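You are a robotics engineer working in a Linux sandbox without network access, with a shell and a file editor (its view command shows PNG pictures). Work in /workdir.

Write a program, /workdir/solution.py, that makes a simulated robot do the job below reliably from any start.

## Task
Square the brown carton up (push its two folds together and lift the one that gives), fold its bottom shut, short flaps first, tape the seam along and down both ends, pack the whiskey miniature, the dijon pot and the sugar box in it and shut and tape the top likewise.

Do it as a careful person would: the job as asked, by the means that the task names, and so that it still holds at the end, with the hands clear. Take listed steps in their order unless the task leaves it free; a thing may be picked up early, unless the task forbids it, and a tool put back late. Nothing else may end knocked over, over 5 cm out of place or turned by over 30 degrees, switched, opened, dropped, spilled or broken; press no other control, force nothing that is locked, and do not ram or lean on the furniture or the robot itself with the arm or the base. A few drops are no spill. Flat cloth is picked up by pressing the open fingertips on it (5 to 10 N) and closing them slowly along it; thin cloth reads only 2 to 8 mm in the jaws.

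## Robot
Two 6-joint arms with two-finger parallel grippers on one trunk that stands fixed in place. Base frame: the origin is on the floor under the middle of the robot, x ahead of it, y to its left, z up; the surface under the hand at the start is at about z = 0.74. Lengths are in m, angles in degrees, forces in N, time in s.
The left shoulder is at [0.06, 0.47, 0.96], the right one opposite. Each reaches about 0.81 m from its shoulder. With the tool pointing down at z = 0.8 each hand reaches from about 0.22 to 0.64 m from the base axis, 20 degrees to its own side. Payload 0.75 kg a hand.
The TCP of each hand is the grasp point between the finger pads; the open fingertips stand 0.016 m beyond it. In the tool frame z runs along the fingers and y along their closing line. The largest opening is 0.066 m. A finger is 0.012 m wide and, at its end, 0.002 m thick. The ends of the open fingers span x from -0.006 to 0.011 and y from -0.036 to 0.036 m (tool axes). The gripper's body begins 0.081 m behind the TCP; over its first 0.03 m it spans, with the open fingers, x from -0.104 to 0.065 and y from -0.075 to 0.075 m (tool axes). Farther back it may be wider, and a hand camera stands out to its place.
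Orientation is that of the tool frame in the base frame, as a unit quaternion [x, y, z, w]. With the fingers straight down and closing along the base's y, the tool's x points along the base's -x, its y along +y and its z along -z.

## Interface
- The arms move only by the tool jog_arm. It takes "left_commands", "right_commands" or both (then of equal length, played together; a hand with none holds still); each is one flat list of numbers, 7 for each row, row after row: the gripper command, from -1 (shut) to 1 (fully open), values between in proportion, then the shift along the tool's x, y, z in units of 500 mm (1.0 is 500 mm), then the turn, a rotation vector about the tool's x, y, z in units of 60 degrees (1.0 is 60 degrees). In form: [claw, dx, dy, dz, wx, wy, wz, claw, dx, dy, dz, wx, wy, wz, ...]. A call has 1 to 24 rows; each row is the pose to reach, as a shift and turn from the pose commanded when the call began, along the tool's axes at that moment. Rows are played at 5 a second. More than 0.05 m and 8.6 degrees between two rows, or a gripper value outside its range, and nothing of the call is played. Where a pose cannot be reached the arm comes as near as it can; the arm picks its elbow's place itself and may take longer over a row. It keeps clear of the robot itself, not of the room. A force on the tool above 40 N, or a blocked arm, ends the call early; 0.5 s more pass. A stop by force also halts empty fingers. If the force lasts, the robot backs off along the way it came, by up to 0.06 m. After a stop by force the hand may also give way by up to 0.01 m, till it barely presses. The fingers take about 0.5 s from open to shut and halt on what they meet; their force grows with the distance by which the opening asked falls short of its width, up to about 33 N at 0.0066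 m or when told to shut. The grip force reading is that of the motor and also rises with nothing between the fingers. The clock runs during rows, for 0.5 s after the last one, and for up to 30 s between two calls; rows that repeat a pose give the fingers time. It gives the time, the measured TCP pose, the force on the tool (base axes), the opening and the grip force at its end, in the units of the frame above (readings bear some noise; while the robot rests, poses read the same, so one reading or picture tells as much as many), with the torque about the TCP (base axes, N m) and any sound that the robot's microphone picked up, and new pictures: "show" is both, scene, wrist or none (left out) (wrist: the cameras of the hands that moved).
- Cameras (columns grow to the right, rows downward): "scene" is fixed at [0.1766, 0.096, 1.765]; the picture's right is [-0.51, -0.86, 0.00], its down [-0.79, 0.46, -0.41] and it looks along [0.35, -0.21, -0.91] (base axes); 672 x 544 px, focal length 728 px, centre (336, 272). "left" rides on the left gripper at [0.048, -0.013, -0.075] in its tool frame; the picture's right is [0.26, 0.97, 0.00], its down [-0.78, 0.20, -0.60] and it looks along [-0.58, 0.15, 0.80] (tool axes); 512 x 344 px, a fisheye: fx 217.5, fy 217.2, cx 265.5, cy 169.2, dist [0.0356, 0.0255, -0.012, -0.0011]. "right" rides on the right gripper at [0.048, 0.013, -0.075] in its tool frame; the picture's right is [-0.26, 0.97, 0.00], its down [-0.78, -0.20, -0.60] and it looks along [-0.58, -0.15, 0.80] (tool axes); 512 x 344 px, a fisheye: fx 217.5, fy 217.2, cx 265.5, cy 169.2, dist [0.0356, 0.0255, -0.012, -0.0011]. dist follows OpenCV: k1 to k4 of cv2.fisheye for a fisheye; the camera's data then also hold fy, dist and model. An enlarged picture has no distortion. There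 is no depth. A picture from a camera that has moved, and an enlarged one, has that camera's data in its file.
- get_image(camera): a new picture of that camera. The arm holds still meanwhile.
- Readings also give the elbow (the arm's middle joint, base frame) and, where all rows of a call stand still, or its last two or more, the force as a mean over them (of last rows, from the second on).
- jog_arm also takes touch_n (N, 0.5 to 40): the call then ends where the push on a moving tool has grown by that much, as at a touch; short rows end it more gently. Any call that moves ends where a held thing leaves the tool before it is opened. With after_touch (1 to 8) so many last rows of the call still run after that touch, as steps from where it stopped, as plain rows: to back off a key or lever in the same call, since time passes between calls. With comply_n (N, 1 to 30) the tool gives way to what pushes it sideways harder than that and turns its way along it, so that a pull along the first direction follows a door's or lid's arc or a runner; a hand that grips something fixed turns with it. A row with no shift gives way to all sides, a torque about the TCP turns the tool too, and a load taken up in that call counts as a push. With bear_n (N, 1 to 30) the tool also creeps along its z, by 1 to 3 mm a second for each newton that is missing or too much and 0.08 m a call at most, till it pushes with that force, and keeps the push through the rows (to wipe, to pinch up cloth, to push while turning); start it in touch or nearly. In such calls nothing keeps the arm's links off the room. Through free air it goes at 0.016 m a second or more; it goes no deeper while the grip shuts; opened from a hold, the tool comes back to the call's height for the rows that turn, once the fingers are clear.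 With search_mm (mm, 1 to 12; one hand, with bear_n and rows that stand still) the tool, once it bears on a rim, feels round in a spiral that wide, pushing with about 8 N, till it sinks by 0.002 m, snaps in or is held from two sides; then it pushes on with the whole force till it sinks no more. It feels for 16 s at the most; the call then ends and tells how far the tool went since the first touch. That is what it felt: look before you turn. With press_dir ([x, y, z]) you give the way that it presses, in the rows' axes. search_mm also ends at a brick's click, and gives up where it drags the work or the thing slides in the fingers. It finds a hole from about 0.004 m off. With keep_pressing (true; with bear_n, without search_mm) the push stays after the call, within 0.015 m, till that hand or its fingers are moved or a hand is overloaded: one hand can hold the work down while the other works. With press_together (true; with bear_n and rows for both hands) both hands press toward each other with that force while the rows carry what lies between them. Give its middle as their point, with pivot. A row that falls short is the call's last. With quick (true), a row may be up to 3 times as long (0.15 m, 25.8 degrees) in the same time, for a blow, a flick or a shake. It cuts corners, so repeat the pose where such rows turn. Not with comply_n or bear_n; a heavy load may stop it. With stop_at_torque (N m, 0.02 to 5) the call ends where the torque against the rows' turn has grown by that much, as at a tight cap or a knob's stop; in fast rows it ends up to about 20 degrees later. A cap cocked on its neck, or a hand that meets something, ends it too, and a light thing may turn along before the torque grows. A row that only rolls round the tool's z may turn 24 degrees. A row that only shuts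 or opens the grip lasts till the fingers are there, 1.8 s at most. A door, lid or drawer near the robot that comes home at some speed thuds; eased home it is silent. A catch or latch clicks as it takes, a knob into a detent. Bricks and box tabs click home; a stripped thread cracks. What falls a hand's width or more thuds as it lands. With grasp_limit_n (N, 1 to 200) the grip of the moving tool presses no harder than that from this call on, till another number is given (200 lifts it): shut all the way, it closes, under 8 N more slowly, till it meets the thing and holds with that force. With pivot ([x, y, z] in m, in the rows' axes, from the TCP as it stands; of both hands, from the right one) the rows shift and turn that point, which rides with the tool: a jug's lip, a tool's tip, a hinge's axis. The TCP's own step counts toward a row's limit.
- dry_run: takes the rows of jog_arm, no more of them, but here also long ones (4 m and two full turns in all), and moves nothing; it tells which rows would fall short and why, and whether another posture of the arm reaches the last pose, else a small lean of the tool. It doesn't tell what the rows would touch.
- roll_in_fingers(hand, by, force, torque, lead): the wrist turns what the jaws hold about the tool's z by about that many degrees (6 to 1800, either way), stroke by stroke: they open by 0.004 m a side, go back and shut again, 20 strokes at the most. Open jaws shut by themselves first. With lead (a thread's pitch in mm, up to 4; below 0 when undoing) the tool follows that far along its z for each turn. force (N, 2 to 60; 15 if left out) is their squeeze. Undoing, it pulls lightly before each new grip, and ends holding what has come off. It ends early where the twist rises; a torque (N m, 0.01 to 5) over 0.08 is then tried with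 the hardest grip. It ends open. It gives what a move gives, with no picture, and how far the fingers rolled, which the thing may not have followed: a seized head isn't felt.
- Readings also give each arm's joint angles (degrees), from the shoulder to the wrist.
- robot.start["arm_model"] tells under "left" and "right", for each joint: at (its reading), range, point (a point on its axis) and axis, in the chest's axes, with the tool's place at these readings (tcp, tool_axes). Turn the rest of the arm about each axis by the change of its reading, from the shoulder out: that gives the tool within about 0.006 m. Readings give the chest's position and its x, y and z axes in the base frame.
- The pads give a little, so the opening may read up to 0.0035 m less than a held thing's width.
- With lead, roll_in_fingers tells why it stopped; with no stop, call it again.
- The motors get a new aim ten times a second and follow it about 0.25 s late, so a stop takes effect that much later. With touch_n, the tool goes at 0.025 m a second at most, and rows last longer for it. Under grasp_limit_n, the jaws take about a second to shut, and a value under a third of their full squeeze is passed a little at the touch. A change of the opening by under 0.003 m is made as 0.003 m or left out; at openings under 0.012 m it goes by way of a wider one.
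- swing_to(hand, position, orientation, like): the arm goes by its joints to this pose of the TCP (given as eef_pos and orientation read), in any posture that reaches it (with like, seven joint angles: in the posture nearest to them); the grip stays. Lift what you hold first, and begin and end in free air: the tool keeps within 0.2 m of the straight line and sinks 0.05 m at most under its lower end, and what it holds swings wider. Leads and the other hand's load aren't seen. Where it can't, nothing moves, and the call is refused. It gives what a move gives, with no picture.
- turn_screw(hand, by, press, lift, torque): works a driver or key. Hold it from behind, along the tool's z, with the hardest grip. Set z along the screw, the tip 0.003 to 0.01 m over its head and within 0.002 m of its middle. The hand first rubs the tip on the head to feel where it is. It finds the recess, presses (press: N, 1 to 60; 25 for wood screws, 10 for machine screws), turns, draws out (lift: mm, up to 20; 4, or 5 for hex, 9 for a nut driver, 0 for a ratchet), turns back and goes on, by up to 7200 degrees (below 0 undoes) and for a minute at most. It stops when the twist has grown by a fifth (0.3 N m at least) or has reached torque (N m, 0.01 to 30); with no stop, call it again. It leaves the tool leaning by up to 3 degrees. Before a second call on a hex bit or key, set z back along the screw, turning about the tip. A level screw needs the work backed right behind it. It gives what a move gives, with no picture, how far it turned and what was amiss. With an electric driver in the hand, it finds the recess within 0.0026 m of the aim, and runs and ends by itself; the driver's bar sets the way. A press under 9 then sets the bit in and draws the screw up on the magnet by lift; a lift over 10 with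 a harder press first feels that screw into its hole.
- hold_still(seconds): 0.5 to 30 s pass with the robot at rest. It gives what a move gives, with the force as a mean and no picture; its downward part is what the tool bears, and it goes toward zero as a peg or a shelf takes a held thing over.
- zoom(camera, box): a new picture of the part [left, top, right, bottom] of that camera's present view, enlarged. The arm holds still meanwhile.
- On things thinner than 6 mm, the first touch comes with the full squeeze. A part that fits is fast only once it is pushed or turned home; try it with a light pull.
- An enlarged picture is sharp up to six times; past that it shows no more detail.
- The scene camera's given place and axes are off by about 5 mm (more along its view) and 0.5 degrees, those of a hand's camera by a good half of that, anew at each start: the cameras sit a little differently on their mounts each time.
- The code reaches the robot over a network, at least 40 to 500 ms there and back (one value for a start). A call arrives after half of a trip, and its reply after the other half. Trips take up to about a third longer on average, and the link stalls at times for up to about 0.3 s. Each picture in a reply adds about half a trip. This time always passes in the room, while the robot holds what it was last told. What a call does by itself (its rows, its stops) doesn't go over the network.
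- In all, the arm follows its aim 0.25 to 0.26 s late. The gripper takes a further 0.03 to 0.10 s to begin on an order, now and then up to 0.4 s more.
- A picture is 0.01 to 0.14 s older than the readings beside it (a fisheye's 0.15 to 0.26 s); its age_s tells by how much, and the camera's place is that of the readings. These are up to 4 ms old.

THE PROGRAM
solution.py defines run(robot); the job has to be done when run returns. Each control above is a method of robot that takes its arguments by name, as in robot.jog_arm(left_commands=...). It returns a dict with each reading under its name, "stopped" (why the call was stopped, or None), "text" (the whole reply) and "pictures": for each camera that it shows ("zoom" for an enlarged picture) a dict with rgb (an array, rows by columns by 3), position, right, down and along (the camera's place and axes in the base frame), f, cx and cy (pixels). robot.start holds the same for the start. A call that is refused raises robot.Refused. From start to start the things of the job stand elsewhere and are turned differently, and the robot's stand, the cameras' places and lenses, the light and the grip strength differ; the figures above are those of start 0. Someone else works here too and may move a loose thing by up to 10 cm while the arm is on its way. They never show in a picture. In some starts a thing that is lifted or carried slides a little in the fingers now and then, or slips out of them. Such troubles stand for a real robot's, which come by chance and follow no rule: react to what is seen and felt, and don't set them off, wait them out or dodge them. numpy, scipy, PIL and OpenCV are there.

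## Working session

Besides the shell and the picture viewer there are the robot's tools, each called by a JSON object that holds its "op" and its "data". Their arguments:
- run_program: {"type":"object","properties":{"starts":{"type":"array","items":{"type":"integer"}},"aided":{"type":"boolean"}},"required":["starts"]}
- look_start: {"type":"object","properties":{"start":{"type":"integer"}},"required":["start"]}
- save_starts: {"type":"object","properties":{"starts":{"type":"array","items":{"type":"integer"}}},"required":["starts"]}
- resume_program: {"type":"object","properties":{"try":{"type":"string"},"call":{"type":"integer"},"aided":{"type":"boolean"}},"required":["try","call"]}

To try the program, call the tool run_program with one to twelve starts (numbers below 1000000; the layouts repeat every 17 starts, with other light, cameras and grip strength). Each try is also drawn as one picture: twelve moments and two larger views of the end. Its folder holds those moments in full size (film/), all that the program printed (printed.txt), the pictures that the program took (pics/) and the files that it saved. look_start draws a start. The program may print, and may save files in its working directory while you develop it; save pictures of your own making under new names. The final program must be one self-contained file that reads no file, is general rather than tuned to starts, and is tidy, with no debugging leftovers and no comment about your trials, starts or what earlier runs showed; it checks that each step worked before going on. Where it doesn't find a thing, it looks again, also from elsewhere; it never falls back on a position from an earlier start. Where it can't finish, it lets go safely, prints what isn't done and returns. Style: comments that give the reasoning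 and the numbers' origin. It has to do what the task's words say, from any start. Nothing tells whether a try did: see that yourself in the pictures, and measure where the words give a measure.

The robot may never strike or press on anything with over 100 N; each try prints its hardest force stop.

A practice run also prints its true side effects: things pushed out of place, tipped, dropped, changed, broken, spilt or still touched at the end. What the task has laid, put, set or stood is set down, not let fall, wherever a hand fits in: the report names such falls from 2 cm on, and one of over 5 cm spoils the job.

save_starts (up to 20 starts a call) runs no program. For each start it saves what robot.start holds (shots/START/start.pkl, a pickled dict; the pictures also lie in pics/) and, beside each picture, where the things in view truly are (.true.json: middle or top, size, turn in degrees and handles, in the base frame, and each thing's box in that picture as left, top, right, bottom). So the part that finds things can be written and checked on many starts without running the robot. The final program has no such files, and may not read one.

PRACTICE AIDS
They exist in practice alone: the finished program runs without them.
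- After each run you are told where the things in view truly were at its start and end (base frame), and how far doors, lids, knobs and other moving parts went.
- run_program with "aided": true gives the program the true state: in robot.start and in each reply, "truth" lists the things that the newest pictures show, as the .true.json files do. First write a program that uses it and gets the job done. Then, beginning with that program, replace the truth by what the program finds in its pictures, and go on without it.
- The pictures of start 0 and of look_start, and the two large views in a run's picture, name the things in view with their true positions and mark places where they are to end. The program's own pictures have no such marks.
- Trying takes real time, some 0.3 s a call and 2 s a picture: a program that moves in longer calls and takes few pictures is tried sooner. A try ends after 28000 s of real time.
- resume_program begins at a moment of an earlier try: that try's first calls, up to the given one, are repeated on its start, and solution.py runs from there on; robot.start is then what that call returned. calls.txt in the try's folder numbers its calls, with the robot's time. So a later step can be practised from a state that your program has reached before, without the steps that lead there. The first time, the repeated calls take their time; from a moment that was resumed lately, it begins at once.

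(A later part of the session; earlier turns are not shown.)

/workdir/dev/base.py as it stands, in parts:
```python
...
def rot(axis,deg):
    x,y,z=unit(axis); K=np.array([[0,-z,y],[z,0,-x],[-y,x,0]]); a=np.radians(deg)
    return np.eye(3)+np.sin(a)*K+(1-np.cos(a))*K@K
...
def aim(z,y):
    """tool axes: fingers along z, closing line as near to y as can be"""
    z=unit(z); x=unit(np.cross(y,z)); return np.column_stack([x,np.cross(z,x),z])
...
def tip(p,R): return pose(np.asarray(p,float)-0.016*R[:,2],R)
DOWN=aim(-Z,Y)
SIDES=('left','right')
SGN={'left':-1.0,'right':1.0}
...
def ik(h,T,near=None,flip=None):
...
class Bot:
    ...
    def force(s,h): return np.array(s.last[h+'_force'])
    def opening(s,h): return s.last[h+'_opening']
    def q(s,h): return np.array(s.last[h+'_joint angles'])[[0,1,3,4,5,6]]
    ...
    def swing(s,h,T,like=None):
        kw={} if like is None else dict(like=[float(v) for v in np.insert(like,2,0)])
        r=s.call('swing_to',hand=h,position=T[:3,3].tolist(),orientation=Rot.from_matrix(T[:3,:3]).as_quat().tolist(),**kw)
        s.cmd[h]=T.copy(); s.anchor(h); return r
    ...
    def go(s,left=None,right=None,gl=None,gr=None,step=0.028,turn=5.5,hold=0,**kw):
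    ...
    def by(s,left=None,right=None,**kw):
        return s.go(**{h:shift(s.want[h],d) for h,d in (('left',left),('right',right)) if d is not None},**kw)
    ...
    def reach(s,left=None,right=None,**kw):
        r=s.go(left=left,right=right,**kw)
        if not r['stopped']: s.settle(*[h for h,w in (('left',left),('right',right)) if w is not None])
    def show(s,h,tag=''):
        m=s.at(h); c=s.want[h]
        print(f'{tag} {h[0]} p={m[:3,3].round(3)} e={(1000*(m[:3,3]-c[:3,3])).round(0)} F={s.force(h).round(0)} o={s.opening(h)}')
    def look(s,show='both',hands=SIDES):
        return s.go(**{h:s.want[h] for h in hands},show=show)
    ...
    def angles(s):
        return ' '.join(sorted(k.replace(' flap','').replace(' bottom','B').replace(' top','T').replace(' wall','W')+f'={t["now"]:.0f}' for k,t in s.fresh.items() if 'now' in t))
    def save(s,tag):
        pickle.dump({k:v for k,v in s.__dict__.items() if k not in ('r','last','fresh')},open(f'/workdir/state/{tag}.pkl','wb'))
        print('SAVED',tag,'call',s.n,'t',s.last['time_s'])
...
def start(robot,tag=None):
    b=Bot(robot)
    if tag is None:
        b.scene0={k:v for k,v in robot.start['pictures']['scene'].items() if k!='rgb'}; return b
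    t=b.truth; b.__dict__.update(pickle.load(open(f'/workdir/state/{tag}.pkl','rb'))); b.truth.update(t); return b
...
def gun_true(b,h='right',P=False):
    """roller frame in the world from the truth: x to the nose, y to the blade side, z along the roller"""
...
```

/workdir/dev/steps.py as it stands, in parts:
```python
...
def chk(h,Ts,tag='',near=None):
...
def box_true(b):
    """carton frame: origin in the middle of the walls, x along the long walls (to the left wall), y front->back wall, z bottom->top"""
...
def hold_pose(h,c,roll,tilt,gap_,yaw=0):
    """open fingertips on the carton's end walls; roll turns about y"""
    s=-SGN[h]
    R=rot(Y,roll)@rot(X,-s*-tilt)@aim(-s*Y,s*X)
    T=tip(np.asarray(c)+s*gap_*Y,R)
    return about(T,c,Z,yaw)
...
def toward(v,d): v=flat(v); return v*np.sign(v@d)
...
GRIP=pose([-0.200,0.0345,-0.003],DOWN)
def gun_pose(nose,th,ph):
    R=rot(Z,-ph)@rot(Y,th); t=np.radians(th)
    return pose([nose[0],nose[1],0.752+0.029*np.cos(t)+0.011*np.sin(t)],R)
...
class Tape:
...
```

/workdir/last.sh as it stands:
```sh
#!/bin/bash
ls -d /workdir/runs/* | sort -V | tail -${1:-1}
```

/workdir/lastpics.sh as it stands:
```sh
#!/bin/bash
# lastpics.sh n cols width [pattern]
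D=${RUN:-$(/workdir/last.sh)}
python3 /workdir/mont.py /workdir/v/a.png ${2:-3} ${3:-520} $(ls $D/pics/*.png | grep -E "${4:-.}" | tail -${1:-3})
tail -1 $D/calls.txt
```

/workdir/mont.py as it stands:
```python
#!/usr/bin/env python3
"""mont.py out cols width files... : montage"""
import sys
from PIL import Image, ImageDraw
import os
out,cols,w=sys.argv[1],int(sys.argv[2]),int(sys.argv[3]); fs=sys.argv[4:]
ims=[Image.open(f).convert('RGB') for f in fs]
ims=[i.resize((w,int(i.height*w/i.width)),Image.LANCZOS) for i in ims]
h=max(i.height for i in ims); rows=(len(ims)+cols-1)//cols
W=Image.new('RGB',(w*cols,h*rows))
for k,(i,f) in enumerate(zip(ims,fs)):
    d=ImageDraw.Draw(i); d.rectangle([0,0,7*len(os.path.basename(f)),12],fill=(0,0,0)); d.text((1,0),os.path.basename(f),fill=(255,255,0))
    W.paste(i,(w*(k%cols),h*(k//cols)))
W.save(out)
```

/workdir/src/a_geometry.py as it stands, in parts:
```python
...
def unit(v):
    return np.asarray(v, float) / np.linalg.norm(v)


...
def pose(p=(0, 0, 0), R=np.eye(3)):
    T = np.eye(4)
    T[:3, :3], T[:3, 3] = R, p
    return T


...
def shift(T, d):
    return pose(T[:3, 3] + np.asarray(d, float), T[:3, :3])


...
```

View /workdir/v/a.png

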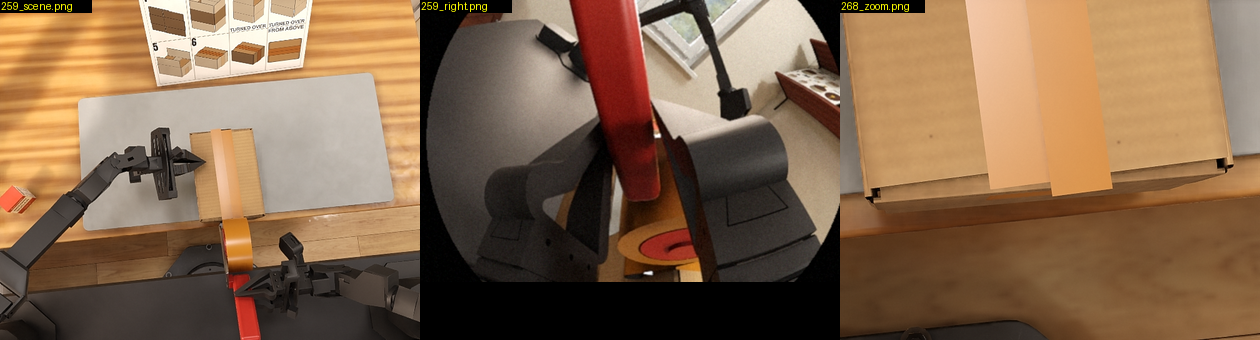

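```bash
cd /workdir; cat >> dev/steps.py <<'E'
def gun_back(b,n):
    m=np.array([0.42,n[1]]); k=np.array([0.42,max(n[1],-0.52)])
    W=[(n,t,0) for t in (0,5,10,20,30,40)]+[(m,40,0)]+[(m,40,p) for p in range(10,91,10)]+[(k,40,90)]+[(k,t,90) for t in range(45,91,5)]
    W=[shift(gun_pose(*w)@GRIP,[0,0,0.004]) for w in W][::-1]
    b.go(right=shift(W[0],[0,0,0.12])); b.go(right=shift(W[0],[0,0,0.03]),show='wrist'); gun_true(b,P=True)
    for a,z in ((0,11),(11,21),(21,22),(22,27)):
        b.go(right=W[a:z],step=0.015,show='wrist'); gun_true(b,P=True); print(b.force('right').round(0))
    b.go(gr=0.4,hold=3); b.by(right=[0,0,0.1],show='both'); print(b.truth['red tape gun'])
def flip_true(b,to,half=0.0735,sq=0.008):
    b.look('both'); B=box_true(b); c=B[:3,3]; print(B.round(3)); yaw=np.degrees(np.arctan(B[1,0]/B[0,0]))
    g0=c-Z*0.02
    H=lambda c,r,t,g,y=0: {h:hold_pose(h,c,r,t,g,y) for h in SIDES}
    P=H(g0+[0,0,0.06],0,20,0.16,yaw)
    for h in SIDES: b.swing(h,P[h])
    b.go(gl=1,gr=-1)
    b.reach(**H(g0,0,12,half+0.02,yaw))
    b.go(**H(g0,0,12,half-sq,yaw),step=0.004,show='both'); b.show('left'); b.show('right'); print(b.angles())
    up=np.array([*to,0.925]); end=np.array([*to,0.825])
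    W=[H(g0+[0,0,0.03],0,12,half-sq,yaw),H(up,0,0,half-sq)]+[H(up,r,0,half-sq) for r in range(30,181,30)]+[H(end+[0,0,0.02],180,-12,half-sq)]
    for h in SIDES: chk(h,[w[h] for w in W],near=b.q(h))
    for a,z in ((0,2),(2,5),(5,8),(8,9)):
        b.go(**{h:[w[h] for w in W[a:z]] for h in SIDES},step=0.012,show='both'); b.show('left'); b.show('right'); print(box_true(b)[:3,2:].T.round(3))
    b.go(**H(end-[0,0,0.002],180,-12,half-sq),step=0.004)
    b.go(**H(end,180,-14,half+0.04),step=0.008,show='both'); print(b.angles(),box_true(b).round(3))
E
cat > solution.py <<'E'
import sys; sys.path.insert(0,'/workdir/dev')
from steps import *
def run(robot):
    b=start(robot,'down')
    b.look('wrist'); t=Tape(b); P=t.P; e=0.1035; c,ex,ey=t.c,t.ex,t.ey
    b.go(right=[P(u,w,psi) for u,w,psi in ((-0.115,-0.02,60),(-0.155,-0.02,60),(-0.175,-0.02,50),(-0.195,-0.02,40),(-0.21,-0.02,30))],step=0.006)
    b.go(right=P(-0.18,0.05,20,-0.2))
    b.by(left=[0,0.04,0.06],gl=1); b.by(left=[0,0.1,0.0])
    gun_back(b,np.array([0.6395,-0.4665]))
    b.save('gunback')
    flip_true(b,[0.42,0.0])
    b.save('flipped')
E
```

```text
(no output)
```

{"op": "resume_program", "data": {"try": "042_start5", "call": 205, "aided": true}}

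```text
start 5: the program ran to its end; ended at 470 s after 26 calls; force stops 1, the hardest at 40 N; side effects: parcel board is still touched; picture: runs/045_start5/film.png
truly, at the start (base frame, m): brown carton middle [0.472, -0.029, 0.754], turned -90.0 degrees; whiskey miniature middle [0.428, 0.197, 0.792], turned 85.0 degrees; brown carton inside top [0.428, -0.029, 0.825], turned -90.0 degrees; dijon pot middle [0.527, 0.25, 0.785], turned -83.0 degrees; sugar box middle [0.621, 0.118, 0.791], turned 100.0 degrees; brown carton back bottom flap middle [0.385, -0.169, 0.763], turned to 0.0 degrees (shut 90.0, open 0.0); brown carton front bottom flap middle [0.386, -0.029, 0.754], turned to 0.0 degrees (shut 90.0, open 0.0); brown carton left bottom flap middle [0.39, 0.001, 0.76], turned to 0.0 degrees (shut 90.0, open 0.0); brown carton back wall middle [0.472, -0.169, 0.763], turned to 178.0 degrees (shut 90.0, open 0.0); brown carton left wall middle [0.472, 0.001, 0.76], turned to 2.0 degrees (shut 90.0, open 0.0); grey packing board middle [0.497, -0.1, 0.746], turned -90.0 degrees; brown carton back top flap middle [0.558, -0.17, 0.763], turned to 0.0 degrees (shut 90.0, open 0.0); brown carton left top flap middle [0.555, 0.0, 0.76], turned to 0.0 degrees (shut 90.0, open 0.0); brown carton front top flap middle [0.559, -0.03, 0.754], turned to 0.0 degrees (shut 90.0, open 0.0)
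truly, at the end (base frame, m): brown carton middle [0.44, -0.076, 0.808], turned -175.0 degrees; brown carton inside top [0.434, -0.006, 0.762], turned -175.0 degrees; sugar box middle [0.412, 0.48, 0.779], turned 133.0 degrees; brown carton back wall middle [0.421, 0.066, 0.804], turned to 92.6 degrees (shut 90.0, open 0.0); brown carton front top flap middle [0.44, -0.073, 0.895], turned to 0.8 degrees (shut 90.0, open 0.0); brown carton back top flap middle [0.421, 0.069, 0.891], turned to -0.4 degrees (shut 90.0, open 0.0); brown carton front bottom flap middle [0.437, -0.042, 0.756], turned to 88.4 degrees (shut 90.0, open 0.0); brown carton back bottom flap middle [0.425, 0.029, 0.755], turned to 90.0 degrees (shut 90.0, open 0.0); grey packing board middle [0.497, -0.1, 0.746], turned -90.0 degrees; brown carton right wall middle [0.329, -0.014, 0.806], turned to 87.4 degrees (shut 90.0, open 0.0); brown carton right bottom flap middle [0.365, -0.011, 0.759], turned to 89.7 degrees (shut 90.0, open 0.0); brown carton right top flap middle [0.329, -0.012, 0.889], turned to -0.0 degrees (shut 90.0, open 0.0); brown carton left bottom flap middle [0.497, -0.002, 0.759], turned to 89.7 degrees (shut 90.0, open 0.0); brown carton left wall middle [0.532, 0.005, 0.806], turned to 87.4 degrees (shut 90.0, open 0.0); brown carton left top flap middle [0.532, 0.007, 0.889], turned to 0.0 degrees (shut 90.0, open 0.0); red tape gun middle [0.497, -0.418, 0.781], turned 0.0 degrees
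truly, parts that move: brown carton back bottom flap turns from 90 (shut) to 0 (open) degrees: 0 at the start, 0 to 90.3 on the way, 90 at the end; brown carton front bottom flap turns from 90 (shut) to 0 (open) degrees: 0 at the start, 0 to 88.6 on the way, 88.4 at the end; brown carton left bottom flap turns from 90 (shut) to 0 (open) degrees: 0 at the start, 0 to 90 on the way, 89.7 at the end; brown carton back wall turns from 90 (shut) to 0 (open) degrees: 178 at the start, 92.5 to 178 on the way, 92.6 at the end; brown carton left wall turns from 90 (shut) to 0 (open) degrees: 2 at the start, 2 to 87.5 on the way, 87.4 at the end; brown carton back top flap turns from 90 (shut) to 0 (open) degrees: 0 at the start, -0.4 to 0 on the way, -0.4 at the end; brown carton left top flap turns from 90 (shut) to 0 (open) degrees: 0 at the start, 0 to 0 on the way, 0 at the end; brown carton front top flap turns from 90 (shut) to 0 (open) degrees: 0 at the start, 0 to 0.9 on the way, 0.8 at the end
  >> ['heard: snap']
   roller [ 0.418 -0.462  0.787] nose [-0.03  0.03 -1.  ] in tool [-0.199 -0.03   0.006]
   roller [ 0.413 -0.465  0.775] nose [-0.03 -0.75 -0.66] in tool [-0.201 -0.036  0.003]
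[-10.  -1.   1.]
   roller [ 0.423 -0.465  0.778] nose [ 0.76  0.01 -0.66] in tool [-0.203 -0.03  -0.006]
[10.  2. -7.]
   roller [ 0.644 -0.469  0.778] nose [ 0.77 -0.   -0.64] in tool [-0.203 -0.031 -0.01 ]
[-18.   0.   0.]
   roller [ 0.639 -0.468  0.788] nose [1.   0.01 0.03] in tool [-0.203 -0.034 -0.013]
[2. 0. 9.]
{'name': 'red tape gun', 'centre': [0.497, -0.418, 0.781], 'size': [0.307, 0.125, 0.058], 'yaw': 0.0, 'tilt': 0, 'foot_top_z': [0.752, 0.81], 'handles': [[0.403, -0.436, 0.781]]}
SAVED gunback call 218 t 437.5
[[-1.    -0.025  0.     0.404]
 [-0.025  1.     0.    -0.062]
 [ 0.     0.    -1.     0.873]
 [ 0.     0.     0.     1.   ]]
 l p=[0.408 0.026 0.857] e=[6. 7. 0.] F=[-12.  22.  10.] o=0.0656
 r p=[ 0.413 -0.152  0.857] e=[ 7. -9.  0.] F=[ -9. -18.   6.] o=0.0
backB=90 backT=-0 backW=92 frontB=88 frontT=1 leftB=90 leftT=0 leftW=88 rightB=90 rightT=-0 rightW=88
 left ok 28..37 37..42 102..107 108..114 57..74 -146..34
 right ok 20..28 33..42 105..115 100..113 65..74 -147..34
 l p=[0.427 0.089 0.922] e=[ 7.  7. -3.] F=[ 8.  3. -9.] o=0.0656
 r p=[ 0.428 -0.091  0.922] e=[ 8. -9. -3.] F=[ -8. -14.   5.] o=0.0
[[-0.01   0.    -1.   ]
 [ 0.428 -0.005  0.942]]
 l p=[0.428 0.092 0.93 ] e=[ 8. 10.  5.] F=[ 6. 10. -5.] o=0.066
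 r p=[ 0.432 -0.094  0.92 ] e=[ 12. -12.  -5.] F=[ -4. -18.  -0.] o=0.0
[[-0.999 -0.04   0.   ]
 [ 0.45  -0.007  0.924]]
 l p=[0.433 0.096 0.931] e=[13. 14.  6.] F=[ 2. 14. -3.] o=0.066
 r p=[ 0.43  -0.092  0.919] e=[ 10. -11.  -6.] F=[ -8. -18.   1.] o=0.0
[[-0.034  0.129  0.991]
 [ 0.432 -0.008  0.904]]
 l p=[0.434 0.096 0.846] e=[14. 14. -2.] F=[-7. 17.  5.] o=0.066
 r p=[ 0.426 -0.091  0.844] e=[  6. -10.  -4.] F=[-11. -18.   5.] o=0.0
[[-0.06   0.19   0.98 ]
 [ 0.43  -0.008  0.82 ]]
  stopped: row 6 (left hand): the force on the tool passed its limit at 40 N (the rea
backB=90 backT=-0 backW=93 frontB=88 frontT=1 leftB=90 leftT=0 leftW=87 rightB=90 rightT=-0 rightW=87 [[ 0.996 -0.093 -0.003  0.43 ]
 [ 0.093  0.995  0.03  -0.005]
 [ 0.    -0.03   1.     0.806]
 [ 0.     0.     0.     1.   ]]
SAVED flipped call 231 t 469.5
```

```bash
cd /workdir; ./lastpics.sh 4 4 380 scene
```

```text
231 469.5 s jog_arm
```

View /workdir/v/a.png

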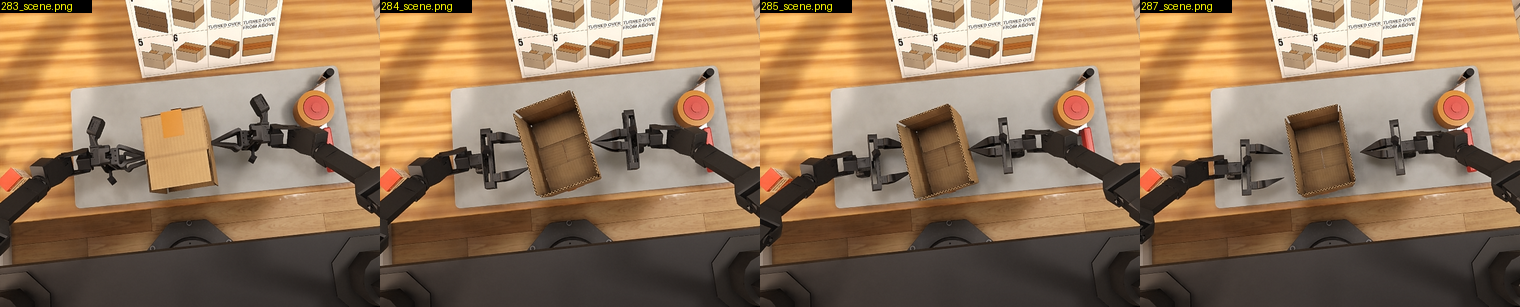

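```bash
cd /workdir; python3 - <<'E'
s=open('dev/steps.py').read()
s=s.replace("H=lambda c,r,t,g,y=0: {h:hold_pose(h,c,r,t,g,y) for h in SIDES}\n    P=H(g0","H=lambda c,r,t,g,y=0: {h:hold_pose(h,c,180-r,-t,g,y) for h in SIDES}\n    P=H(g0")
s=s.replace("for h in SIDES: b.swing(h,P[h])","for h in SIDES: b.swing(h,P[h],like=ik(h,P[h],flip=0))")
s=s.replace("sq=0.008","sq=0.005")
s+='''
def out_pose(B,out,half,hz,a,r=0.05,lean=None,along=0.0,off=0.006):
    """shut fingertip on the inner face of a flap that is bent outward by a"""
    out=unit(out); ax=np.cross(out,Z); piv=B[:3,3]+Z*hz+out*half+along*ax
    R=aim(-Z,ax if lean is None else lean[0])
    if lean is not None: R=lean[1]@R
    return tip(piv+rot(ax,-a)@(r*Z-off*out),R)
'''
open('dev/steps.py','w').write(s)
E
cat > solution.py <<'E'
import sys; sys.path.insert(0,'/workdir/dev')
from steps import *
def run(robot):
    b=start(robot,'gunback')
    flip_true(b,[0.42,0.0])
    b.by(left=[0,0.03,0.18],right=[0,-0.03,0.18])
    b.swing('right',pose([0.40,-0.2,1.02],DOWN),like=ik('right',pose([0.40,-0.2,1.02],DOWN)))
    b.swing('left',pose([0.40,0.2,1.02],DOWN),like=ik('left',pose([0.40,0.2,1.02],DOWN)))
    b.go(gl=-1,gr=-1,show='both')
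    b.save('flipped')
    B=box_true(b); ex=toward(B[:3,0],X); ey=np.cross(Z,ex)
    F=lambda a: out_pose(B,ey,0.0718,0.0505,a,lean=(X,rot(X,-15)))
    b.go(left=shift(F(0),[0,-0.02,0.06])); b.reach(left=shift(F(0),[0,-0.02,0]))
    for a in (0,10,20,30,45,60):
        b.go(left=F(a),step=0.006,show='wrist'); print(a,b.angles(),box_true(b)[:3,2:].T.round(3).ravel())
E
```

```text
(no output)
```

{"op": "resume_program", "data": {"try": "045_start5", "call": 218, "aided": true}}

```text
start 5: the program ran to its end; ended at 489 s after 25 calls; force stops 0; side effects: parcel back top is still touched; picture: runs/046_start5/film.png
truly, at the start (base frame, m): brown carton middle [0.472, -0.029, 0.754], turned -90.0 degrees; whiskey miniature middle [0.428, 0.197, 0.792], turned 85.0 degrees; brown carton inside top [0.428, -0.029, 0.825], turned -90.0 degrees; dijon pot middle [0.527, 0.25, 0.785], turned -83.0 degrees; sugar box middle [0.621, 0.118, 0.791], turned 100.0 degrees; brown carton back bottom flap middle [0.385, -0.169, 0.763], turned to 0.0 degrees (shut 90.0, open 0.0); brown carton front bottom flap middle [0.386, -0.029, 0.754], turned to 0.0 degrees (shut 90.0, open 0.0); brown carton left bottom flap middle [0.39, 0.001, 0.76], turned to 0.0 degrees (shut 90.0, open 0.0); brown carton back wall middle [0.472, -0.169, 0.763], turned to 178.0 degrees (shut 90.0, open 0.0); brown carton left wall middle [0.472, 0.001, 0.76], turned to 2.0 degrees (shut 90.0, open 0.0); grey packing board middle [0.497, -0.1, 0.746], turned -90.0 degrees; brown carton back top flap middle [0.558, -0.17, 0.763], turned to 0.0 degrees (shut 90.0, open 0.0); brown carton left top flap middle [0.555, 0.0, 0.76], turned to 0.0 degrees (shut 90.0, open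 0.0); brown carton front top flap middle [0.559, -0.03, 0.754], turned to 0.0 degrees (shut 90.0, open 0.0)
truly, at the end (base frame, m): brown carton middle [0.427, -0.038, 0.84], turned -177.0 degrees; brown carton inside top [0.424, 0.019, 0.778], turned -177.0 degrees; sugar box middle [0.412, 0.48, 0.779], turned 133.0 degrees; brown carton back top flap middle [0.412, 0.123, 0.885], turned to -0.5 degrees (shut 90.0, open 0.0); brown carton back wall middle [0.413, 0.1, 0.802], turned to 92.5 degrees (shut 90.0, open 0.0); brown carton right top flap middle [0.317, 0.047, 0.901], turned to -0.0 degrees (shut 90.0, open 0.0); brown carton left top flap middle [0.521, 0.058, 0.901], turned to 0.0 degrees (shut 90.0, open 0.0); brown carton front top flap middle [0.426, -0.015, 0.923], turned to 0.8 degrees (shut 90.0, open 0.0); brown carton right wall middle [0.318, 0.026, 0.821], turned to 87.5 degrees (shut 90.0, open 0.0); brown carton back bottom flap middle [0.416, 0.052, 0.763], turned to 90.0 degrees (shut 90.0, open 0.0); brown carton left wall middle [0.522, 0.037, 0.821], turned to 87.5 degrees (shut 90.0, open 0.0); brown carton right bottom flap middle [0.355, 0.016, 0.775], turned to 89.7 degrees (shut 90.0, open 0.0); brown carton left bottom flap middle [0.487, 0.021, 0.776], turned to 89.7 degrees (shut 90.0, open 0.0); brown carton front bottom flap middle [0.426, -0.017, 0.781], turned to 88.4 degrees (shut 90.0, open 0.0); grey packing board middle [0.497, -0.1, 0.746], turned -90.0 degrees; red tape gun middle [0.497, -0.418, 0.781], turned 0.0 degrees
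truly, parts that move: brown carton back bottom flap turns from 90 (shut) to 0 (open) degrees: 0 at the start, 0 to 90.3 on the way, 90 at the end; brown carton front bottom flap turns from 90 (shut) to 0 (open) degrees: 0 at the start, 0 to 88.5 on the way, 88.4 at the end; brown carton left bottom flap turns from 90 (shut) to 0 (open) degrees: 0 at the start, 0 to 90 on the way, 89.7 at the end; brown carton back wall turns from 90 (shut) to 0 (open) degrees: 178 at the start, 92.5 to 178 on the way, 92.5 at the end; brown carton left wall turns from 90 (shut) to 0 (open) degrees: 2 at the start, 2 to 87.5 on the way, 87.5 at the end; brown carton back top flap turns from 90 (shut) to 0 (open) degrees: 0 at the start, -0.5 to 0 on the way, -0.5 at the end; brown carton left top flap turns from 90 (shut) to 0 (open) degrees: 0 at the start, 0 to 0 on the way, 0 at the end; brown carton front top flap turns from 90 (shut) to 0 (open) degrees: 0 at the start, 0 to 0.8 on the way, 0.8 at the end
[[-1.    -0.025  0.     0.404]
 [-0.025  1.     0.    -0.062]
 [ 0.     0.    -1.     0.873]
 [ 0.     0.     0.     1.   ]]
 l p=[0.408 0.028 0.857] e=[6. 6. 0.] F=[-10.  21.   8.] o=0.0656
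 r p=[ 0.412 -0.154  0.856] e=[ 6. -7.  0.] F=[ -9. -18.   7.] o=0.0
backB=90 backT=-0 backW=92 frontB=88 frontT=1 leftB=90 leftT=0 leftW=88 rightB=90 rightT=-0 rightW=88
 left ok 27..37 36..42 103..107 107..114 57..74 -148..36
 right ok 20..28 33..42 105..115 99..112 65..74 -148..33
 l p=[0.426 0.089 0.923] e=[ 6.  5. -2.] F=[ 9.  1. -8.] o=0.0656
 r p=[ 0.425 -0.09   0.922] e=[ 5. -6. -3.] F=[ -8. -11.   5.] o=0.0
[[-0.01   0.01  -1.   ]
 [ 0.426 -0.005  0.943]]
 l p=[0.427 0.093 0.926] e=[7. 9. 1.] F=[ 8.  5. -5.] o=0.0656
 r p=[ 0.424 -0.089  0.923] e=[ 4. -5. -2.] F=[ -5. -10.   3.] o=0.0
[[ 0.982  0.19   0.016]
 [ 0.405 -0.005  0.924]]
 l p=[0.432 0.098 0.926] e=[12. 13.  1.] F=[ 6.  9. -5.] o=0.066
 r p=[ 0.425 -0.09   0.923] e=[ 5. -6. -2.] F=[ -1. -13.   1.] o=0.0
[[-0.014  0.17   0.985]
 [ 0.428 -0.005  0.904]]
 l p=[0.429 0.094 0.846] e=[ 9. 10. -2.] F=[-7. 14.  4.] o=0.066
 r p=[ 0.424 -0.091  0.844] e=[ 4. -7. -4.] F=[ -9. -14.   5.] o=0.0
[[-0.043  0.19   0.981]
 [ 0.426 -0.008  0.821]]
backB=90 backT=-0 backW=92 frontB=88 frontT=1 leftB=90 leftT=0 leftW=88 rightB=90 rightT=-0 rightW=88 [[ 0.992 -0.123 -0.004  0.426]
 [ 0.123  0.992  0.03  -0.005]
 [ 0.    -0.03   1.     0.806]
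 [ 0.     0.     0.     1.   ]]
SAVED flipped call 235 t 476.2
0 backB=90 backT=-0 backW=92 frontB=88 frontT=1 leftB=90 leftT=0 leftW=88 rightB=90 rightT=-0 rightW=88 [-0.002  0.03   1.     0.422  0.003  0.807]
10 backB=90 backT=-0 backW=92 frontB=88 frontT=1 leftB=90 leftT=0 leftW=88 rightB=90 rightT=-0 rightW=88 [-0.     0.03   1.     0.418  0.011  0.806]
20 backB=90 backT=-0 backW=92 frontB=88 frontT=1 leftB=90 leftT=0 leftW=88 rightB=90 rightT=-0 rightW=88 [-0.003  0.05   0.999  0.421  0.018  0.808]
30 backB=90 backT=-0 backW=92 frontB=88 frontT=1 leftB=90 leftT=0 leftW=88 rightB=90 rightT=-0 rightW=88 [-0.006  0.111  0.994  0.42   0.02   0.812]
45 backB=90 backT=-0 backW=92 frontB=88 frontT=1 leftB=90 leftT=0 leftW=88 rightB=90 rightT=-0 rightW=88 [-0.01   0.19   0.982  0.42   0.027  0.817]
60 backB=90 backT=-0 backW=92 frontB=88 frontT=1 leftB=90 leftT=0 leftW=88 rightB=90 rightT=-0 rightW=88 [-0.014  0.261  0.965  0.42   0.032  0.821]
```

```bash
cd /workdir
cat >> dev/steps.py <<'E'
def Bnow(b):
    b.look('both'); B=box_true(b); ex=toward(B[:3,0],X); return pose(B[:3,3],np.column_stack([ex,np.cross(Z,ex),Z]))
def rep(b,tag=''):
    B=box_true(b); print(tag,' '.join(a for a in b.angles().split() if 'T=' in a),None if B is None else (B[:3,3].round(3),round(np.degrees(np.arctan(B[1,0]/B[0,0])),1),round(np.degrees(np.arccos(abs(B[2,2]))),1)))
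def splay_true(b,to):
    B=Bnow(b); G=tip([0.02,-0.0718,0.0505-0.012],aim(-Z,Y))
    b.by(left=[0,0.05,0.03])
    b.go(right=shift(B@G,[0,0,0.11]),gr=0.5); b.reach(right=B@G); b.go(gr=-1,hold=2)
    B=pose([*to,B[2,3]]); b.go(right=shift(B@G,[0,0,-0.001]),step=0.01,show='both'); rep(b,'placed')
    F=lambda a,off=0.006: out_pose(B,-X,0.1018,0.0465,a,lean=(X,rot(X,-20)),off=off)
    b.go(left=shift(F(0,0.02),[0,0,0.07])); b.reach(left=F(0,0.02))
    for a in (0,30,60,85):
        b.go(left=F(a),step=0.008,show='wrist'); rep(b,a)
    b.by(left=[0,0,0.06],show='wrist'); rep(b,'free')
    b.go(gr=0.5,hold=2); b.by(right=[0,0,0.12]); B=Bnow(b); ey=B[:3,1]
    H=lambda a,off=0.006: {h:out_pose(B,-SGN[h]*ey,0.0718,0.0505,a,lean=(-SGN[h]*X,rot(X,SGN[h]*25)),off=off) for h in SIDES}
    b.go(**{h:shift(T,[0,0,0.07]) for h,T in H(0,0.022).items()},gr=-1); b.reach(**H(0,0.022))
    for a in (0,30,60,90):
        b.go(**H(a),step=0.008,show='wrist'); rep(b,a)
    b.by(left=[0,0,0.07],right=[0,0,0.07],show='both'); rep(b,'free')
E
cat > solution.py <<'E'
import sys; sys.path.insert(0,'/workdir/dev')
from steps import *
def run(robot):
    b=start(robot,'flipped')
    splay_true(b,[0.415,0.0])
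    b.save('splayed')
E
```

```text
(no output)
```

{"op": "resume_program", "data": {"try": "046_start5", "call": 235, "aided": true}}

```text
start 5: the program ran to its end; ended at 520 s after 29 calls; force stops 0; side effects: none; picture: runs/047_start5/film.png
truly, at the start (base frame, m): brown carton middle [0.472, -0.029, 0.754], turned -90.0 degrees; whiskey miniature middle [0.428, 0.197, 0.792], turned 85.0 degrees; brown carton inside top [0.428, -0.029, 0.825], turned -90.0 degrees; dijon pot middle [0.527, 0.25, 0.785], turned -83.0 degrees; sugar box middle [0.621, 0.118, 0.791], turned 100.0 degrees; brown carton back bottom flap middle [0.385, -0.169, 0.763], turned to 0.0 degrees (shut 90.0, open 0.0); brown carton front bottom flap middle [0.386, -0.029, 0.754], turned to 0.0 degrees (shut 90.0, open 0.0); brown carton left bottom flap middle [0.39, 0.001, 0.76], turned to 0.0 degrees (shut 90.0, open 0.0); brown carton back wall middle [0.472, -0.169, 0.763], turned to 178.0 degrees (shut 90.0, open 0.0); brown carton left wall middle [0.472, 0.001, 0.76], turned to 2.0 degrees (shut 90.0, open 0.0); grey packing board middle [0.497, -0.1, 0.746], turned -90.0 degrees; brown carton back top flap middle [0.558, -0.17, 0.763], turned to 0.0 degrees (shut 90.0, open 0.0); brown carton left top flap middle [0.555, 0.0, 0.76], turned to 0.0 degrees (shut 90.0, open 0.0); brown carton front top flap middle [0.559, -0.03, 0.754], turned to 0.0 degrees (shut 90.0, open 0.0)
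truly, at the end (base frame, m): brown carton middle [0.415, -0.077, 0.808], turned 180.0 degrees; brown carton inside top [0.415, -0.006, 0.762], turned 180.0 degrees; sugar box middle [0.412, 0.48, 0.779], turned 133.0 degrees; brown carton back top flap middle [0.41, 0.091, 0.882], turned to -39.0 degrees (shut 90.0, open 0.0); brown carton front top flap middle [0.415, -0.1, 0.885], turned to -44.1 degrees (shut 90.0, open 0.0); brown carton back wall middle [0.41, 0.067, 0.804], turned to 92.5 degrees (shut 90.0, open 0.0); brown carton left top flap middle [0.514, -0.003, 0.889], turned to 0.0 degrees (shut 90.0, open 0.0); brown carton right top flap middle [0.289, -0.003, 0.881], turned to -38.1 degrees (shut 90.0, open 0.0); brown carton back bottom flap middle [0.41, 0.03, 0.755], turned to 89.8 degrees (shut 90.0, open 0.0); brown carton front bottom flap middle [0.415, -0.042, 0.756], turned to 88.4 degrees (shut 90.0, open 0.0); brown carton left wall middle [0.514, -0.006, 0.806], turned to 87.5 degrees (shut 90.0, open 0.0); brown carton right wall middle [0.311, -0.004, 0.806], turned to 87.5 degrees (shut 90.0, open 0.0); grey packing board middle [0.497, -0.1, 0.746], turned -90.0 degrees; brown carton left bottom flap middle [0.479, -0.008, 0.759], turned to 89.7 degrees (shut 90.0, open 0.0); brown carton right bottom flap middle [0.346, -0.004, 0.759], turned to 89.7 degrees (shut 90.0, open 0.0); red tape gun middle [0.497, -0.418, 0.781], turned 0.0 degrees
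truly, parts that move: brown carton back bottom flap turns from 90 (shut) to 0 (open) degrees: 0 at the start, 0 to 90.2 on the way, 89.8 at the end; brown carton front bottom flap turns from 90 (shut) to 0 (open) degrees: 0 at the start, 0 to 88.5 on the way, 88.4 at the end; brown carton left bottom flap turns from 90 (shut) to 0 (open) degrees: 0 at the start, 0 to 89.9 on the way, 89.7 at the end; brown carton back wall turns from 90 (shut) to 0 (open) degrees: 178 at the start, 92.5 to 178 on the way, 92.5 at the end; brown carton left wall turns from 90 (shut) to 0 (open) degrees: 2 at the start, 2 to 87.5 on the way, 87.5 at the end; brown carton back top flap turns from 90 (shut) to 0 (open) degrees: 0 at the start, -79.4 to 0 on the way, -39 at the end; brown carton left top flap turns from 90 (shut) to 0 (open) degrees: 0 at the start, 0 to 0 on the way, 0 at the end; brown carton front top flap turns from 90 (shut) to 0 (open) degrees: 0 at the start, -89.1 to 0.8 on the way, -44.1 at the end
placed backT=-0 frontT=1 leftT=0 rightT=-0 (array([ 0.418, -0.006,  0.806]), np.float64(0.6), np.float64(0.3))
0 backT=-0 frontT=1 leftT=0 rightT=-5 (array([ 0.416, -0.006,  0.806]), np.float64(0.6), np.float64(0.6))
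30 backT=-0 frontT=1 leftT=0 rightT=-20 (array([ 0.412, -0.004,  0.806]), np.float64(1.4), np.float64(1.2))
60 backT=-0 frontT=1 leftT=0 rightT=-43 (array([ 0.411, -0.003,  0.807]), np.float64(1.7), np.float64(1.3))
85 backT=-0 frontT=1 leftT=0 rightT=-78 (array([ 0.411, -0.003,  0.807]), np.float64(1.7), np.float64(1.3))
free backT=-0 frontT=1 leftT=0 rightT=-38 (array([ 0.414, -0.005,  0.808]), np.float64(1.1), np.float64(1.4))
0 backT=-13 frontT=-14 leftT=0 rightT=-38 (array([ 0.414, -0.007,  0.806]), np.float64(-0.6), np.float64(0.0))
30 backT=-30 frontT=-34 leftT=0 rightT=-38 (array([ 0.413, -0.007,  0.806]), np.float64(-0.3), np.float64(0.6))
60 backT=-48 frontT=-59 leftT=0 rightT=-38 (array([ 0.412, -0.006,  0.806]), np.float64(-0.3), np.float64(1.7))
90 backT=-79 frontT=-89 leftT=0 rightT=-38 (array([ 0.412, -0.006,  0.806]), np.float64(-0.3), np.float64(1.7))
free backT=-39 frontT=-44 leftT=0 rightT=-38 (array([ 0.412, -0.006,  0.806]), np.float64(-0.6), np.float64(0.6))
SAVED splayed call 264 t 519.9
```

```bash
cd /workdir; cat >> dev/steps.py <<'E'
def pack_true(b):
    B=Bnow(b); b.by(right=[0,-0.15,0.03]); b.by(left=[0,0.1,0.05])
    b.go(left=pose([0.38,0.55,1.0],rot(Z,-90)@DOWN),gl=1,show='wrist')
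    for n,slot,hh in (('sugar box',(0.0,0.0),0.06),('dijon pot',(-0.058,-0.034),0.052),('whiskey miniature',(-0.06,0.038),0.045)):
        t=b.truth[n]; p=np.array(t['centre']); R=rot(X,-8)@rot(Z,-90)@DOWN; print(n,p,t['yaw'],R[:,0].round(1))
        Rp=R
        if n=='sugar box':
            y2=rot(Z,t['yaw'])@Y; Rp=rot(Z,(t['yaw']-90+90)%180-90)@R
        P=pose([p[0],p[1],t['foot_top_z'][0]+hh],Rp)
        b.go(left=shift(P,[0,0,0.1]),gl=1); b.reach(left=P); b.go(gl=-1,hold=3); w=b.opening('left'); print(w)
        Q=B@pose([*slot,0],R); Q[2,3]=0.760+hh
        up=lambda T:pose([*T[:2,3],1.02],T[:3,:3])
        chk('left',[up(P),up(Q),Q],near=b.q('left'))
        b.go(left=[up(P),up(Q)]); b.reach(left=shift(Q,[0,0,0.1])); b.go(left=shift(Q,[0,0,0.012]),step=0.015); b.go(left=Q,step=0.004,show='both'); b.show('left'); rep(b); print(b.truth[n]['centre'],b.truth[n]['tilt'])
        b.go(gl=min(1,(w+0.012)/0.033-1),hold=2); b.go(left=up(Q),step=0.015,show='both'); rep(b); print(b.truth[n]['centre'],b.truth[n]['tilt'])
E
cat > solution.py <<'E'
import sys; sys.path.insert(0,'/workdir/dev')
from steps import *
def run(robot):
    b=start(robot,'splayed')
    pack_true(b)
    b.by(left=[0,0.2,0],show='both')
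    b.save('packed')
E
sed -i 's/(B\[:3,3\].round(3),round(np.degrees(np.arctan(B\[1,0\]\/B\[0,0\])),1),round(np.degrees(np.arccos(abs(B\[2,2\]))),1))/f"{B[:3,3].round(3)} yaw {np.degrees(np.arctan(B[1,0]\/B[0,0])):.1f} tilt {np.degrees(np.arccos(abs(B[2,2]))):.1f}"/' dev/steps.py
```

```text
(no output)
```

{"op": "resume_program", "data": {"try": "047_start5", "call": 264, "aided": true}}

```text
start 5: the program ran to its end; ended at 618 s after 49 calls; force stops 1, the hardest at 40 N; side effects: none; picture: runs/048_start5/film.png
truly, at the start (base frame, m): brown carton middle [0.472, -0.029, 0.754], turned -90.0 degrees; whiskey miniature middle [0.428, 0.197, 0.792], turned 85.0 degrees; brown carton inside top [0.428, -0.029, 0.825], turned -90.0 degrees; dijon pot middle [0.527, 0.25, 0.785], turned -83.0 degrees; sugar box middle [0.621, 0.118, 0.791], turned 100.0 degrees; brown carton back bottom flap middle [0.385, -0.169, 0.763], turned to 0.0 degrees (shut 90.0, open 0.0); brown carton front bottom flap middle [0.386, -0.029, 0.754], turned to 0.0 degrees (shut 90.0, open 0.0); brown carton left bottom flap middle [0.39, 0.001, 0.76], turned to 0.0 degrees (shut 90.0, open 0.0); brown carton back wall middle [0.472, -0.169, 0.763], turned to 178.0 degrees (shut 90.0, open 0.0); brown carton left wall middle [0.472, 0.001, 0.76], turned to 2.0 degrees (shut 90.0, open 0.0); grey packing board middle [0.497, -0.1, 0.746], turned -90.0 degrees; brown carton back top flap middle [0.558, -0.17, 0.763], turned to 0.0 degrees (shut 90.0, open 0.0); brown carton left top flap middle [0.555, 0.0, 0.76], turned to 0.0 degrees (shut 90.0, open 0.0); brown carton front top flap middle [0.559, -0.03, 0.754], turned to 0.0 degrees (shut 90.0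, open 0.0)
truly, at the end (base frame, m): brown carton middle [0.395, -0.083, 0.804], turned 175.0 degrees; whiskey miniature middle [0.356, 0.027, 0.802], turned 136.0 degrees; brown carton inside top [0.402, -0.01, 0.762], turned 175.0 degrees; dijon pot middle [0.356, -0.043, 0.793], turned -34.0 degrees; sugar box middle [0.482, 0.499, 0.779], turned 133.0 degrees; brown carton front top flap middle [0.393, -0.11, 0.88], turned to -43.9 degrees (shut 90.0, open 0.0); brown carton back top flap middle [0.404, 0.081, 0.887], turned to -39.0 degrees (shut 90.0, open 0.0); red tape gun middle [0.497, -0.418, 0.781], turned 0.0 degrees; brown carton back wall middle [0.402, 0.061, 0.808], turned to 92.6 degrees (shut 90.0, open 0.0); brown carton right top flap middle [0.275, -0.004, 0.881], turned to -38.2 degrees (shut 90.0, open 0.0); brown carton left top flap middle [0.5, -0.022, 0.889], turned to 0.0 degrees (shut 90.0, open 0.0); grey packing board middle [0.497, -0.1, 0.746], turned -90.0 degrees; brown carton right wall middle [0.297, -0.002, 0.806], turned to 87.4 degrees (shut 90.0, open 0.0); brown carton left wall middle [0.5, -0.02, 0.806], turned to 87.4 degrees (shut 90.0, open 0.0); brown carton front bottom flap middle [0.398, -0.046, 0.754], turned to 88.4 degrees (shut 90.0, open 0.0); brown carton back bottom flap middle [0.399, 0.026, 0.756], turned to 89.7 degrees (shut 90.0, open 0.0)
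truly, parts that move: brown carton back bottom flap turns from 90 (shut) to 0 (open) degrees: 0 at the start, 0 to 90 on the way, 89.7 at the end; brown carton front bottom flap turns from 90 (shut) to 0 (open) degrees: 0 at the start, 0 to 88.4 on the way, 88.4 at the end; brown carton left bottom flap turns from 90 (shut) to 0 (open) degrees: 0 at the start, 0 to 89.7 on the way, 89.6 at the end; brown carton back wall turns from 90 (shut) to 0 (open) degrees: 178 at the start, 92.5 to 178 on the way, 92.6 at the end; brown carton left wall turns from 90 (shut) to 0 (open) degrees: 2 at the start, 2 to 87.5 on the way, 87.4 at the end; brown carton back top flap turns from 90 (shut) to 0 (open) degrees: 0 at the start, -79.4 to 0 on the way, -39 at the end; brown carton left top flap turns from 90 (shut) to 0 (open) degrees: 0 at the start, 0 to 0 on the way, 0 at the end; brown carton front top flap turns from 90 (shut) to 0 (open) degrees: 0 at the start, -89.1 to 0.8 on the way, -43.9 at the end
sugar box [0.412 0.48  0.779] 133.0 [-0.   1.  -0.1]
  stopped: row 4 (left hand): the force on the tool passed its limit at 40 N (the rea
0.0
 left OUT [ 0.412 -0.005  1.02 ]
  >> ['left hand out of reach, approached as far as the arm can: row 12 (row 12: the arm is stretched; short by 0.027 m and 3.0 degrees)']
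 l p=[ 0.415 -0.009  0.829] e=[ 3. -4.  9.] F=[-1.  1.  3.] o=0.0
 backT=-39 frontT=-44 leftT=0 rightT=-38 [ 0.412 -0.005  0.806] yaw -0.6 tilt 1.7
[0.482, 0.499, 0.779] 0
  >> ['left hand out of reach, approached as far as the arm can: row 11 (row 11: the arm is stretched; short by 0.008 m and 1.0 degrees)']
 backT=-39 frontT=-44 leftT=0 rightT=-38 [ 0.412 -0.005  0.806] yaw -0.6 tilt 1.7
[0.482, 0.499, 0.779] 0
dijon pot [0.356 0.6   0.773] -34.0 [-0.   1.  -0.1]
0.0504
 left OUT [ 0.354 -0.038  1.02 ]
  >> ['left hand out of reach, approached as far as the arm can: row 16 (row 16: the arm is stretched; short by 0.018 m and 1.0 degrees)']
 l p=[ 0.358 -0.04   0.82 ] e=[ 4. -2.  8.] F=[ 2. -3.  3.] o=0.0504
 backT=-39 frontT=-44 leftT=0 rightT=-38 [ 0.406 -0.014  0.806] yaw -4.5 tilt 1.7
[0.358, -0.046, 0.799] 3
  >> ['left hand out of reach, approached as far as the arm can: row 13 (row 13: the arm is stretched; short by 0.016 m and 0.0 degrees)']
 backT=-39 frontT=-44 leftT=0 rightT=-38 [ 0.399 -0.014  0.806] yaw -4.5 tilt 1.7
[0.357, -0.046, 0.793] 2
whiskey miniature [0.456 0.58  0.78 ] 137.0 [-0.   1.  -0.1]
0.0382
 left ok -19..54 1..41 53..96 5..8 55..89 -110..-36
 l p=[0.356 0.029 0.815] e=[ 3. -4. 10.] F=[ 1. -3.  9.] o=0.0382
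 backT=-55 frontT=-44 leftT=0 rightT=-38 [ 0.399 -0.011  0.806] yaw -4.5 tilt 1.7
[0.356, 0.027, 0.806] 3
 backT=-39 frontT=-44 leftT=0 rightT=-38 [ 0.398 -0.011  0.806] yaw -5.1 tilt 1.7
[0.356, 0.027, 0.802] 2
SAVED packed call 313 t 617.3
```

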